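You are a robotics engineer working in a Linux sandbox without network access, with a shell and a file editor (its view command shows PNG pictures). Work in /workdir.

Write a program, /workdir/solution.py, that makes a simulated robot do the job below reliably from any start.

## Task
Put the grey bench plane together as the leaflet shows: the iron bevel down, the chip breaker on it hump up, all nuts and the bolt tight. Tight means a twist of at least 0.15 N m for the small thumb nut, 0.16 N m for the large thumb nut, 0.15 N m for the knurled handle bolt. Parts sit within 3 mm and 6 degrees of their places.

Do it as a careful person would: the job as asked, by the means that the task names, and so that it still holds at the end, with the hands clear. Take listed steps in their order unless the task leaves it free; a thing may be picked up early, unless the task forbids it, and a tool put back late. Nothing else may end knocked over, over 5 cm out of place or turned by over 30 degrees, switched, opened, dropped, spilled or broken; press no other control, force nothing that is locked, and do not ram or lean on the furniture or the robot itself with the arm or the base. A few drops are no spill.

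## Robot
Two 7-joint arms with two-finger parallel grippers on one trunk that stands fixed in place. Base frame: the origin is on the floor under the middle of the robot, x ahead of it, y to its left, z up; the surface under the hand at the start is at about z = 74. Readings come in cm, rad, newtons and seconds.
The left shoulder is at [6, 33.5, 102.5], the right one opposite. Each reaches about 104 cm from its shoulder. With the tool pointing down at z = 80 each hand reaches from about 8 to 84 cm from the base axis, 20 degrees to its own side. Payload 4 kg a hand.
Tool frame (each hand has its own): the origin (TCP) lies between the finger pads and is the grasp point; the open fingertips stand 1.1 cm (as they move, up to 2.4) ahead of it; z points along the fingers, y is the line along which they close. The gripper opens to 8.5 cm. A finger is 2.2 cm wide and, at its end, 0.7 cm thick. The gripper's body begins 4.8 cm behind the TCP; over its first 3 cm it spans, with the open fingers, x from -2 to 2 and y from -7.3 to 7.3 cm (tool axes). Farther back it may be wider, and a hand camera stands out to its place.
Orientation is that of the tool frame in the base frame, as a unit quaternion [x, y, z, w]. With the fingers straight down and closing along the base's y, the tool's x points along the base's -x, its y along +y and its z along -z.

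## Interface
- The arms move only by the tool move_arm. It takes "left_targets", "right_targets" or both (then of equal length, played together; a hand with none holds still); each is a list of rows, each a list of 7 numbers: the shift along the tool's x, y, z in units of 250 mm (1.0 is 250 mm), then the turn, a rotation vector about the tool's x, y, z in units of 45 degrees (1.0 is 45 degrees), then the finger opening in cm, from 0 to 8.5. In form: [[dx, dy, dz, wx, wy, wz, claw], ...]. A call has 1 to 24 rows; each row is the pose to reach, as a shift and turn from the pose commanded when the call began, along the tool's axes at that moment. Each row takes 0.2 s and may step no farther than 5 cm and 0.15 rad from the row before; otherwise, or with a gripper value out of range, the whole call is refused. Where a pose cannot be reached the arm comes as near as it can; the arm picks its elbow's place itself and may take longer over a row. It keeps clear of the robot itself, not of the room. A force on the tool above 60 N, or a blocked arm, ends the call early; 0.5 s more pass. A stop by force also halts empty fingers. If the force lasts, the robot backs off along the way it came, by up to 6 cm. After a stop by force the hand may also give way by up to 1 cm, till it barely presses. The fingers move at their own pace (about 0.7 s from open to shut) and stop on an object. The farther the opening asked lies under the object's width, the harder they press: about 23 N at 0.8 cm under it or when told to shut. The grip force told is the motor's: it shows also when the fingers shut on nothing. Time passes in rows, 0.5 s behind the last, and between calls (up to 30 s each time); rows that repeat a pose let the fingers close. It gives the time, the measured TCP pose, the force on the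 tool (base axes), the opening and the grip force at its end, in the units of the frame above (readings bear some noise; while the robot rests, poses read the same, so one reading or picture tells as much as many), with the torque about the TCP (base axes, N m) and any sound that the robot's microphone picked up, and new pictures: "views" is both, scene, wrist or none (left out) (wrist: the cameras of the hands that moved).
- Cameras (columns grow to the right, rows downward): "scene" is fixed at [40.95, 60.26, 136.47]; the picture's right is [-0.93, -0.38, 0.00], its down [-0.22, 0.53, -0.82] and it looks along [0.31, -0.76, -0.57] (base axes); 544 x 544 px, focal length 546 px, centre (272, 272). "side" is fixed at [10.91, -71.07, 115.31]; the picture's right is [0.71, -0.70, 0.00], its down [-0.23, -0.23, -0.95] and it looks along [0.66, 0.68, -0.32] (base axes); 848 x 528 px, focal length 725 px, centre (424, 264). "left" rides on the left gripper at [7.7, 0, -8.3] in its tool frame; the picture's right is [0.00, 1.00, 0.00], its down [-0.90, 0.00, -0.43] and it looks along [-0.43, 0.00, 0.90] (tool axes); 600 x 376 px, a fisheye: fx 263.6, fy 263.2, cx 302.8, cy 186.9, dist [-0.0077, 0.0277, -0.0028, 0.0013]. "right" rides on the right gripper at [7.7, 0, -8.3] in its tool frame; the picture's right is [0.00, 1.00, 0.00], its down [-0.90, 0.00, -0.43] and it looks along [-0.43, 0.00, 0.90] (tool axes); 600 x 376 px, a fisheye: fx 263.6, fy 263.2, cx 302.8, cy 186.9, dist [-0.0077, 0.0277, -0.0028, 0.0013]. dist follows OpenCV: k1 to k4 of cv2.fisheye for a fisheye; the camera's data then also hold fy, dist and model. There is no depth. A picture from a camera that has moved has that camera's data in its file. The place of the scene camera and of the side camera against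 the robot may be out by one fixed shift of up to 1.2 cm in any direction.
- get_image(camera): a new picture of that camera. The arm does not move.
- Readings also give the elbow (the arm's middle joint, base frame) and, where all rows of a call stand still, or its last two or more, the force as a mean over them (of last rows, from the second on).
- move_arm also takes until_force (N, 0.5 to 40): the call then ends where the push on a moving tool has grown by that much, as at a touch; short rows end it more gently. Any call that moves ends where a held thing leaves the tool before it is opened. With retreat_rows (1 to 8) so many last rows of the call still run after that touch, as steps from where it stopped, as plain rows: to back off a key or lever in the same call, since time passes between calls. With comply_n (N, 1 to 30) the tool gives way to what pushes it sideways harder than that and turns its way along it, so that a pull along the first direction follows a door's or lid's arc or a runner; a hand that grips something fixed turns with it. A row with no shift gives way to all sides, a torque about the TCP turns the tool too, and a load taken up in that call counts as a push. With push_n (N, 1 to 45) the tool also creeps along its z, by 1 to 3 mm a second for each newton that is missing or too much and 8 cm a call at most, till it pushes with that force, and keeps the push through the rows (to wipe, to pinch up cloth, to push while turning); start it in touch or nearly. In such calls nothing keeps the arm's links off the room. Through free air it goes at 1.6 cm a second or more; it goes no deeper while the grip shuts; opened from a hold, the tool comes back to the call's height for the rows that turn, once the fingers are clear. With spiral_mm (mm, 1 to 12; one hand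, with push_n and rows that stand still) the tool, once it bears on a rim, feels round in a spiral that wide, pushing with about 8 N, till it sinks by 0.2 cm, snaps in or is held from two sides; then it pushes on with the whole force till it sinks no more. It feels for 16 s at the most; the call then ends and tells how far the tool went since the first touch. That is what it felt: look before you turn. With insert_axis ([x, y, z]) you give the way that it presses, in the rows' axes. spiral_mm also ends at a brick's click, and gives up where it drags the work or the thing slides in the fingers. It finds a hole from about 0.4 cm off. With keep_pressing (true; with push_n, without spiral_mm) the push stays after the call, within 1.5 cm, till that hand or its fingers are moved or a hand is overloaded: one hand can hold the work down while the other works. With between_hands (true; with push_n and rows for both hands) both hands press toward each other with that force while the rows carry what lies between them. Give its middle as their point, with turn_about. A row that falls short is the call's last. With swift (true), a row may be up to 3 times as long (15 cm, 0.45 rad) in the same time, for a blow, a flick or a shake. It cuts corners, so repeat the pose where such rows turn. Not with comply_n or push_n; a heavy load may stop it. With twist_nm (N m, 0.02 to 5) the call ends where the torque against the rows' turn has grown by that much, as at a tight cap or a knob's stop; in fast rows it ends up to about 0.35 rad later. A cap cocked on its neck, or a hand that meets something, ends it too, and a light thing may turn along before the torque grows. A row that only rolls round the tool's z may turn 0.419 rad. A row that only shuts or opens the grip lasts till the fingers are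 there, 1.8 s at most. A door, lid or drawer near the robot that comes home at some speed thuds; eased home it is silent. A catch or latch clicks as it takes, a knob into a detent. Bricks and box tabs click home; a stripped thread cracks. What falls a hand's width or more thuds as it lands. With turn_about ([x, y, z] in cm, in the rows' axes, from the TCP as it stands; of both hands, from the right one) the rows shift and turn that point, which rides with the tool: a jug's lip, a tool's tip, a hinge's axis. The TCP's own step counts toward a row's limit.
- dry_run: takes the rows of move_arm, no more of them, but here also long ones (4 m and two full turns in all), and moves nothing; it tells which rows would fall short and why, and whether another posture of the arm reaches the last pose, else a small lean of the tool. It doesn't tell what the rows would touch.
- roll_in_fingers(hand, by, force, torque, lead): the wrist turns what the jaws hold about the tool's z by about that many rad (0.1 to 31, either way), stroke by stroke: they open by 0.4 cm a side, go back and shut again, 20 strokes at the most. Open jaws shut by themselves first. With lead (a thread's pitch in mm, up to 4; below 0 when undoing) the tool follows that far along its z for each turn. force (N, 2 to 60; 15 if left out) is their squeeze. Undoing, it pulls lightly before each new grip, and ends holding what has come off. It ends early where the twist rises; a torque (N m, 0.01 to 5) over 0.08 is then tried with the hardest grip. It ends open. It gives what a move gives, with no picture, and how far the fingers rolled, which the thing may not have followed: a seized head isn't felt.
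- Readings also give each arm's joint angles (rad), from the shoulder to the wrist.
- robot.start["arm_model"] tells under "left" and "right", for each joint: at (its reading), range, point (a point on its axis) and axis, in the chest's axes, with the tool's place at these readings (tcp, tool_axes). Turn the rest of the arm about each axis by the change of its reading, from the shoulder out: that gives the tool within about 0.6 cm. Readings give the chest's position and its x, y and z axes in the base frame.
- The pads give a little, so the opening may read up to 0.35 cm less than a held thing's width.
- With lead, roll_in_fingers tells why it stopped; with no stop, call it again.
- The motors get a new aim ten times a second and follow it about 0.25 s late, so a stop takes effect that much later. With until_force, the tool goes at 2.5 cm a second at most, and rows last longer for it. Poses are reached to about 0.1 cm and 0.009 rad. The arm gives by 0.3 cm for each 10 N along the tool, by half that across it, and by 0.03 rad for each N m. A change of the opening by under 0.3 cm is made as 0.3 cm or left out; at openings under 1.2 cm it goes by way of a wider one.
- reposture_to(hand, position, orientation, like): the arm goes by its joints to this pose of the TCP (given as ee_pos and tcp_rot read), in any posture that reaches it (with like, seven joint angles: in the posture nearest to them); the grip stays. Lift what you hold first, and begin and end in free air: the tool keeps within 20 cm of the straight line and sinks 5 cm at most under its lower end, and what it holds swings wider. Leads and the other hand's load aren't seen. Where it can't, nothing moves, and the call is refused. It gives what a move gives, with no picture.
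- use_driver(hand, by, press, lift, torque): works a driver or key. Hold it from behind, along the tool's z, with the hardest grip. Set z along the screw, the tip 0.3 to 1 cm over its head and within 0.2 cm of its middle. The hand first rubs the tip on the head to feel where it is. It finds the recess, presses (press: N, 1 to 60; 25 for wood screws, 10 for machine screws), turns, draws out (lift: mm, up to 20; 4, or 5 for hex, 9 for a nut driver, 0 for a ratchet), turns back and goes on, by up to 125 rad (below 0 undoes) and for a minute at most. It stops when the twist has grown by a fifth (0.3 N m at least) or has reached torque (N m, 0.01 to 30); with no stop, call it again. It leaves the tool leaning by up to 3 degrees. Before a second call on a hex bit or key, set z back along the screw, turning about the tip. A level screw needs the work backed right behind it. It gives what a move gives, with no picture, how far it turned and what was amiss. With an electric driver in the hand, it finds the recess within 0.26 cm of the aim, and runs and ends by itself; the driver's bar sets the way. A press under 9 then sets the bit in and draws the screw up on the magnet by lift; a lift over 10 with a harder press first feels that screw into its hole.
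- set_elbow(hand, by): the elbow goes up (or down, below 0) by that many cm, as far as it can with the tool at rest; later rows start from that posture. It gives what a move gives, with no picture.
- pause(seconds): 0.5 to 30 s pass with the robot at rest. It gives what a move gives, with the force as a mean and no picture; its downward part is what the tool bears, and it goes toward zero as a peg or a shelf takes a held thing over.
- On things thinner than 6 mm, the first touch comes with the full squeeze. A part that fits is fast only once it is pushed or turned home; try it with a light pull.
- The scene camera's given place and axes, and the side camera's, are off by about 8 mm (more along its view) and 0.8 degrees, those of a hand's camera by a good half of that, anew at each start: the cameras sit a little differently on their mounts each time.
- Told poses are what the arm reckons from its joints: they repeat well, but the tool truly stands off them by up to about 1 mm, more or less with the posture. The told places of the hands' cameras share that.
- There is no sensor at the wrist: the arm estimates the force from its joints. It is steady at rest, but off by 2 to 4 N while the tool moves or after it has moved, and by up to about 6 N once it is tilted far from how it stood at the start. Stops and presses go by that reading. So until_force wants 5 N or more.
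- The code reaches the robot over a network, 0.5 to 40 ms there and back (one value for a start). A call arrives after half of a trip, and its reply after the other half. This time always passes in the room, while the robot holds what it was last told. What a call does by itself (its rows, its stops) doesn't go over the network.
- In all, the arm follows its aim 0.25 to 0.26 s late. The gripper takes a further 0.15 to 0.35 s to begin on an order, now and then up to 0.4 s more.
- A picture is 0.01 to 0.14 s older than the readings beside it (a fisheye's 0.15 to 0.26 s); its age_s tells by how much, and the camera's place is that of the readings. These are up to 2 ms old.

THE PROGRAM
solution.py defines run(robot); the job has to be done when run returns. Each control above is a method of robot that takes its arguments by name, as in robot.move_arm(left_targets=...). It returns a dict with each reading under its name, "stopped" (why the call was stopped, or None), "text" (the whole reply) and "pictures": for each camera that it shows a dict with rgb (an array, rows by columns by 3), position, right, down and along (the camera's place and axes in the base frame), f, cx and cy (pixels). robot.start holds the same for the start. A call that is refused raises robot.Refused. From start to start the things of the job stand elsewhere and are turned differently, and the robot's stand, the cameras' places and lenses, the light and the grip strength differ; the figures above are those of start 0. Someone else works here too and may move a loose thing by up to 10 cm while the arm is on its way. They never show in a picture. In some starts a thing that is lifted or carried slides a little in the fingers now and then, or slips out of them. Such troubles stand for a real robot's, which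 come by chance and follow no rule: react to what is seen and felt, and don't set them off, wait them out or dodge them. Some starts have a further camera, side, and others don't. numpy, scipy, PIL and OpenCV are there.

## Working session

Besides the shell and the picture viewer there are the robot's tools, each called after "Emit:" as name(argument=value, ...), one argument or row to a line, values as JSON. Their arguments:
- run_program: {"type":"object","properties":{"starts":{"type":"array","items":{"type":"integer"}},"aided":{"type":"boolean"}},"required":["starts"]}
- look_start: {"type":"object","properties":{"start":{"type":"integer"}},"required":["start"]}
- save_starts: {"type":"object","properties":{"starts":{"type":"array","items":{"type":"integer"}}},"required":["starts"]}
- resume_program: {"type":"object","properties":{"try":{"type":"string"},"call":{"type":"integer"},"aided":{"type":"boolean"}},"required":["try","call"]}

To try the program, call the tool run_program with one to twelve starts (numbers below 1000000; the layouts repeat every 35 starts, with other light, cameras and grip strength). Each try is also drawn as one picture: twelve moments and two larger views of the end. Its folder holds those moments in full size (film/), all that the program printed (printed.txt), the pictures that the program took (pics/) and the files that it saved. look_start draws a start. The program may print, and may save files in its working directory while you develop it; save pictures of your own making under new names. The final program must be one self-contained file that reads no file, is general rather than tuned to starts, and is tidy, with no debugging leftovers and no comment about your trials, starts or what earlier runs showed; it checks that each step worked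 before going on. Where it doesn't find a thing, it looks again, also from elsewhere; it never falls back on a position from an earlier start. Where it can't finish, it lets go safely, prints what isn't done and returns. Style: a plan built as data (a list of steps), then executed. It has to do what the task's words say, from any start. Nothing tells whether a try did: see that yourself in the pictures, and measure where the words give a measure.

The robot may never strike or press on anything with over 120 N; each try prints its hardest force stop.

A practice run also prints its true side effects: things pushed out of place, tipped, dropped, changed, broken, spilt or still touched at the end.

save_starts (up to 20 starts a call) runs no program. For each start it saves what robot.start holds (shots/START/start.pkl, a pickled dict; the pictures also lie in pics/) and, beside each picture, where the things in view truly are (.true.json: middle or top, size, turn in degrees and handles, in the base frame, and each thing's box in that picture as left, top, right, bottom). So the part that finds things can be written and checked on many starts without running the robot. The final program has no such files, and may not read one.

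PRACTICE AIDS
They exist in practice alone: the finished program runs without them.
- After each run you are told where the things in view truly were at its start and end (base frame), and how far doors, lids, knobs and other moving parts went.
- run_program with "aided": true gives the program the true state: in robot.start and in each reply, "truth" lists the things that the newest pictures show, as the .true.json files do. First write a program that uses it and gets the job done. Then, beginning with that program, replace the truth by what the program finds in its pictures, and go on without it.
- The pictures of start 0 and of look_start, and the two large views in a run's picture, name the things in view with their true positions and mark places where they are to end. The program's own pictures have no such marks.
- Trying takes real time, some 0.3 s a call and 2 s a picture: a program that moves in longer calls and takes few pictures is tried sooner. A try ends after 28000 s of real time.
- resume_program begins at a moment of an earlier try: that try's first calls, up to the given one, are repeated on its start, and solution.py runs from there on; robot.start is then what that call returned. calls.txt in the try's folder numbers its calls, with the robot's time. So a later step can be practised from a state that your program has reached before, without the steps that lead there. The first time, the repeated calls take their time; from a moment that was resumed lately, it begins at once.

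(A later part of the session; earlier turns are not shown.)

View /tmp/b1.png

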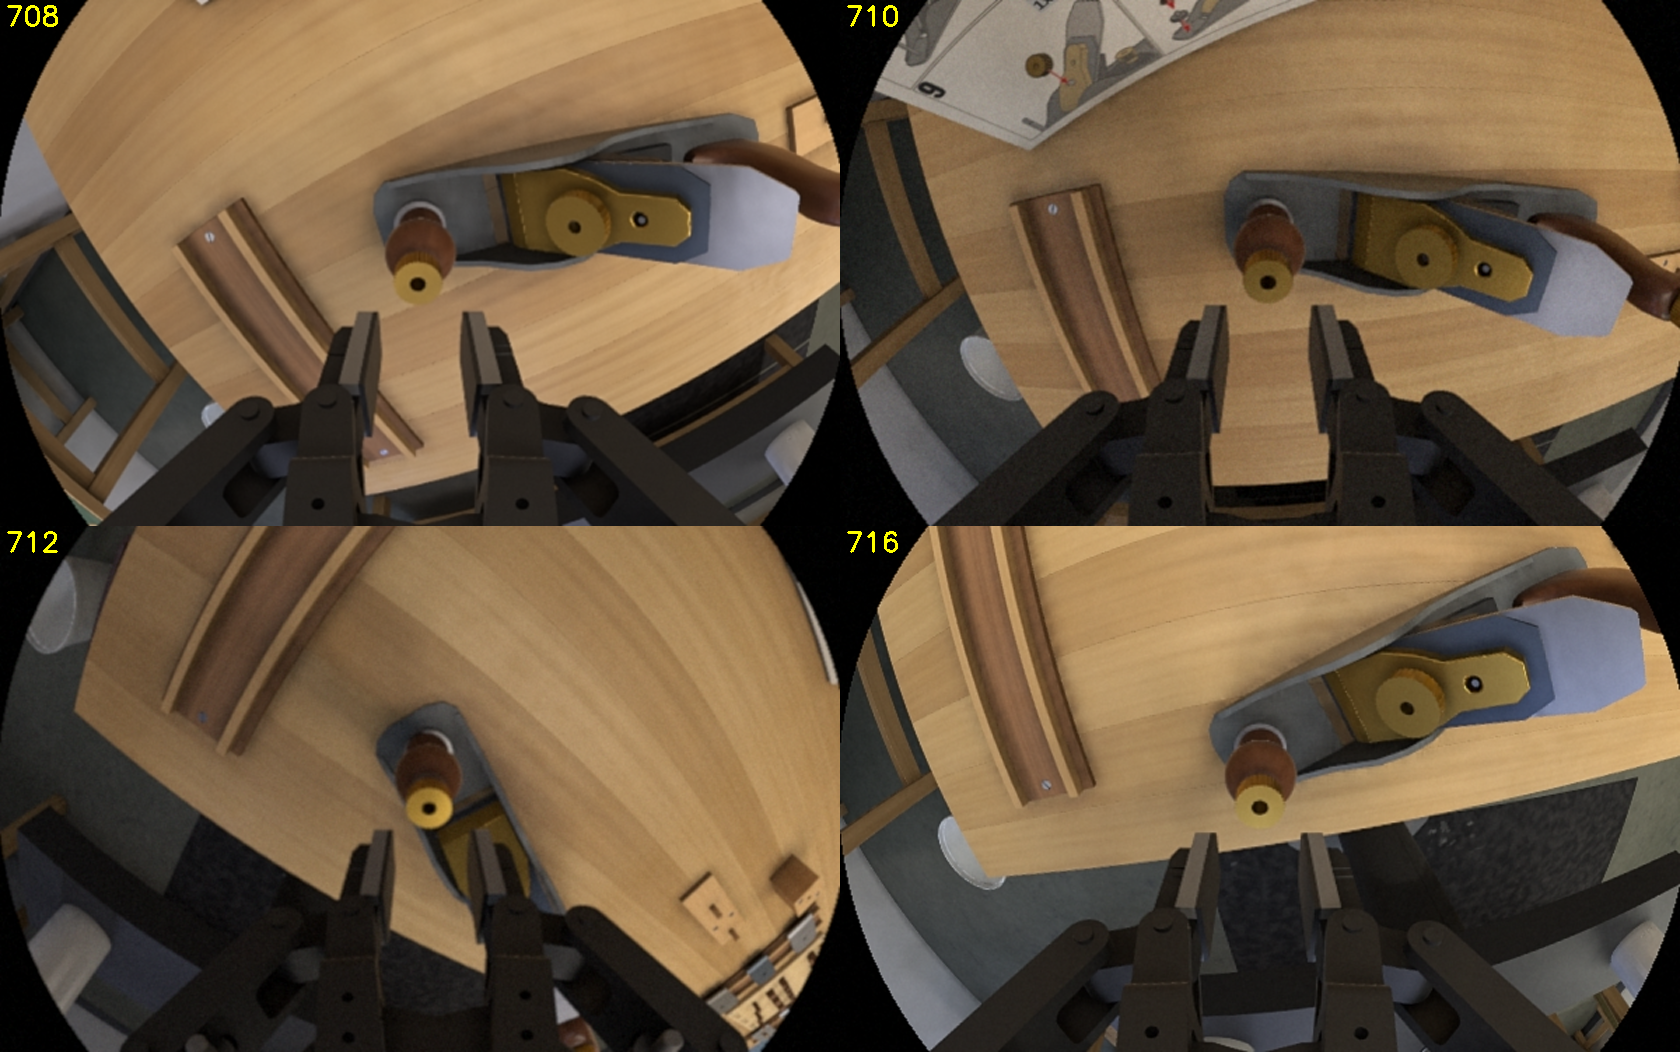

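View /tmp/b2.png

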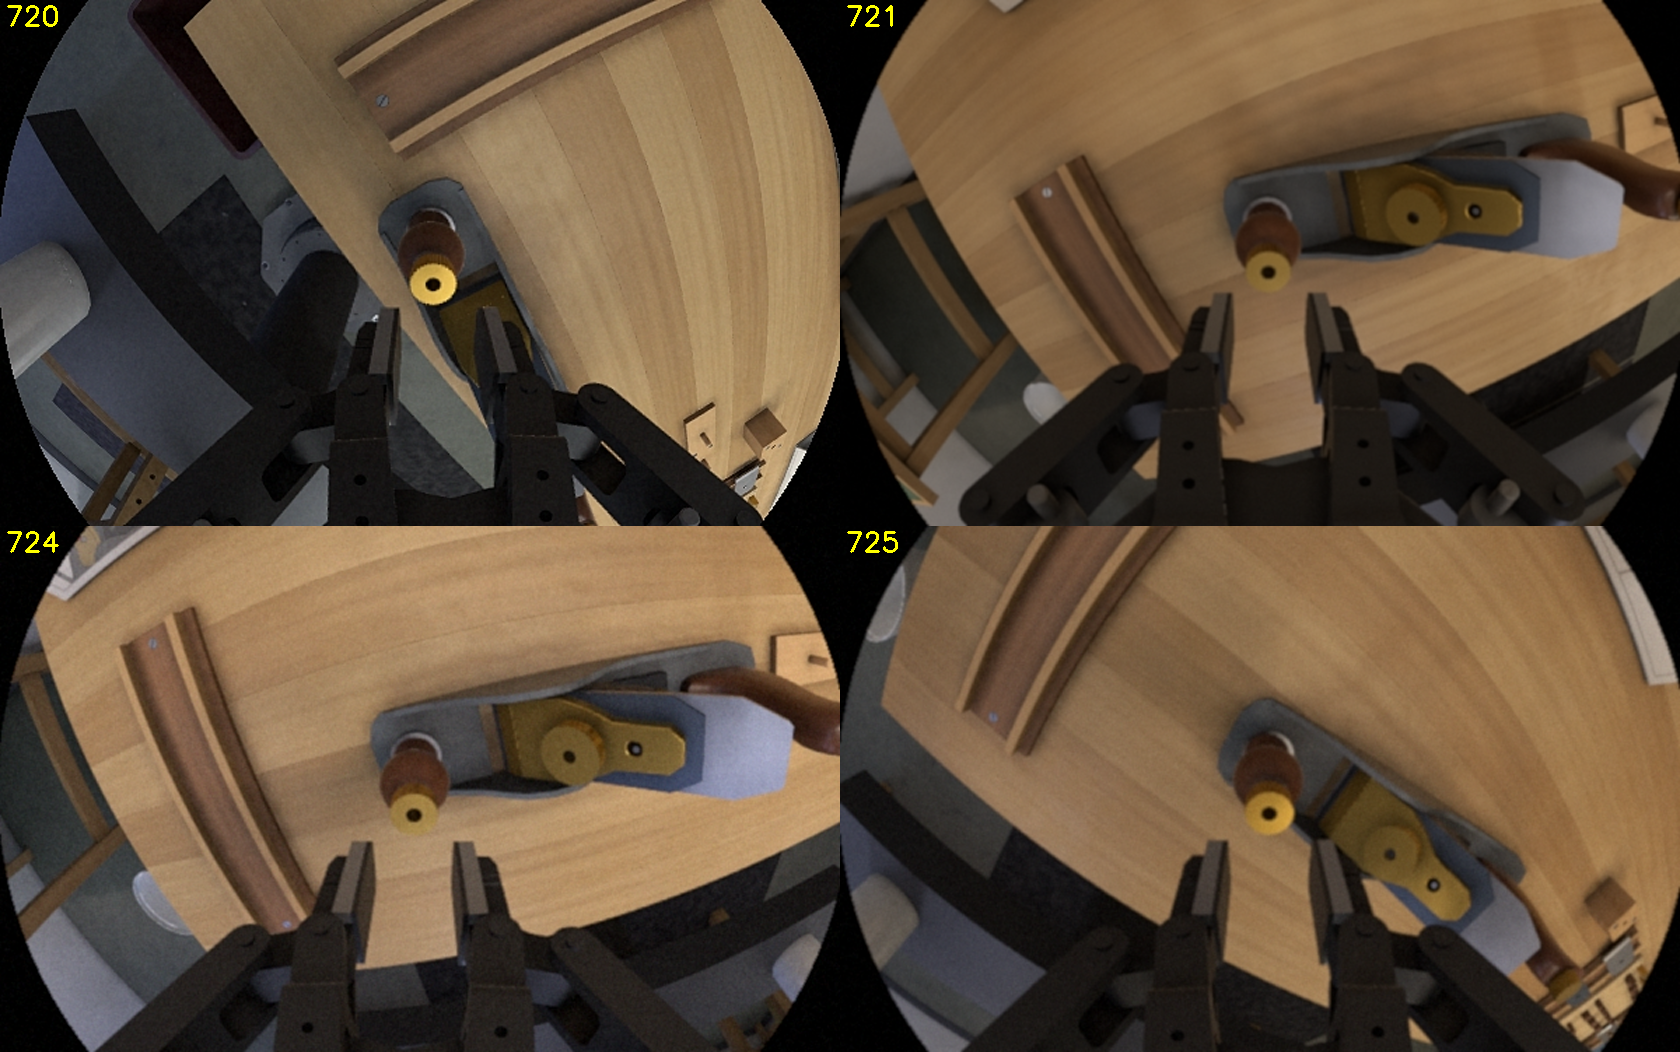

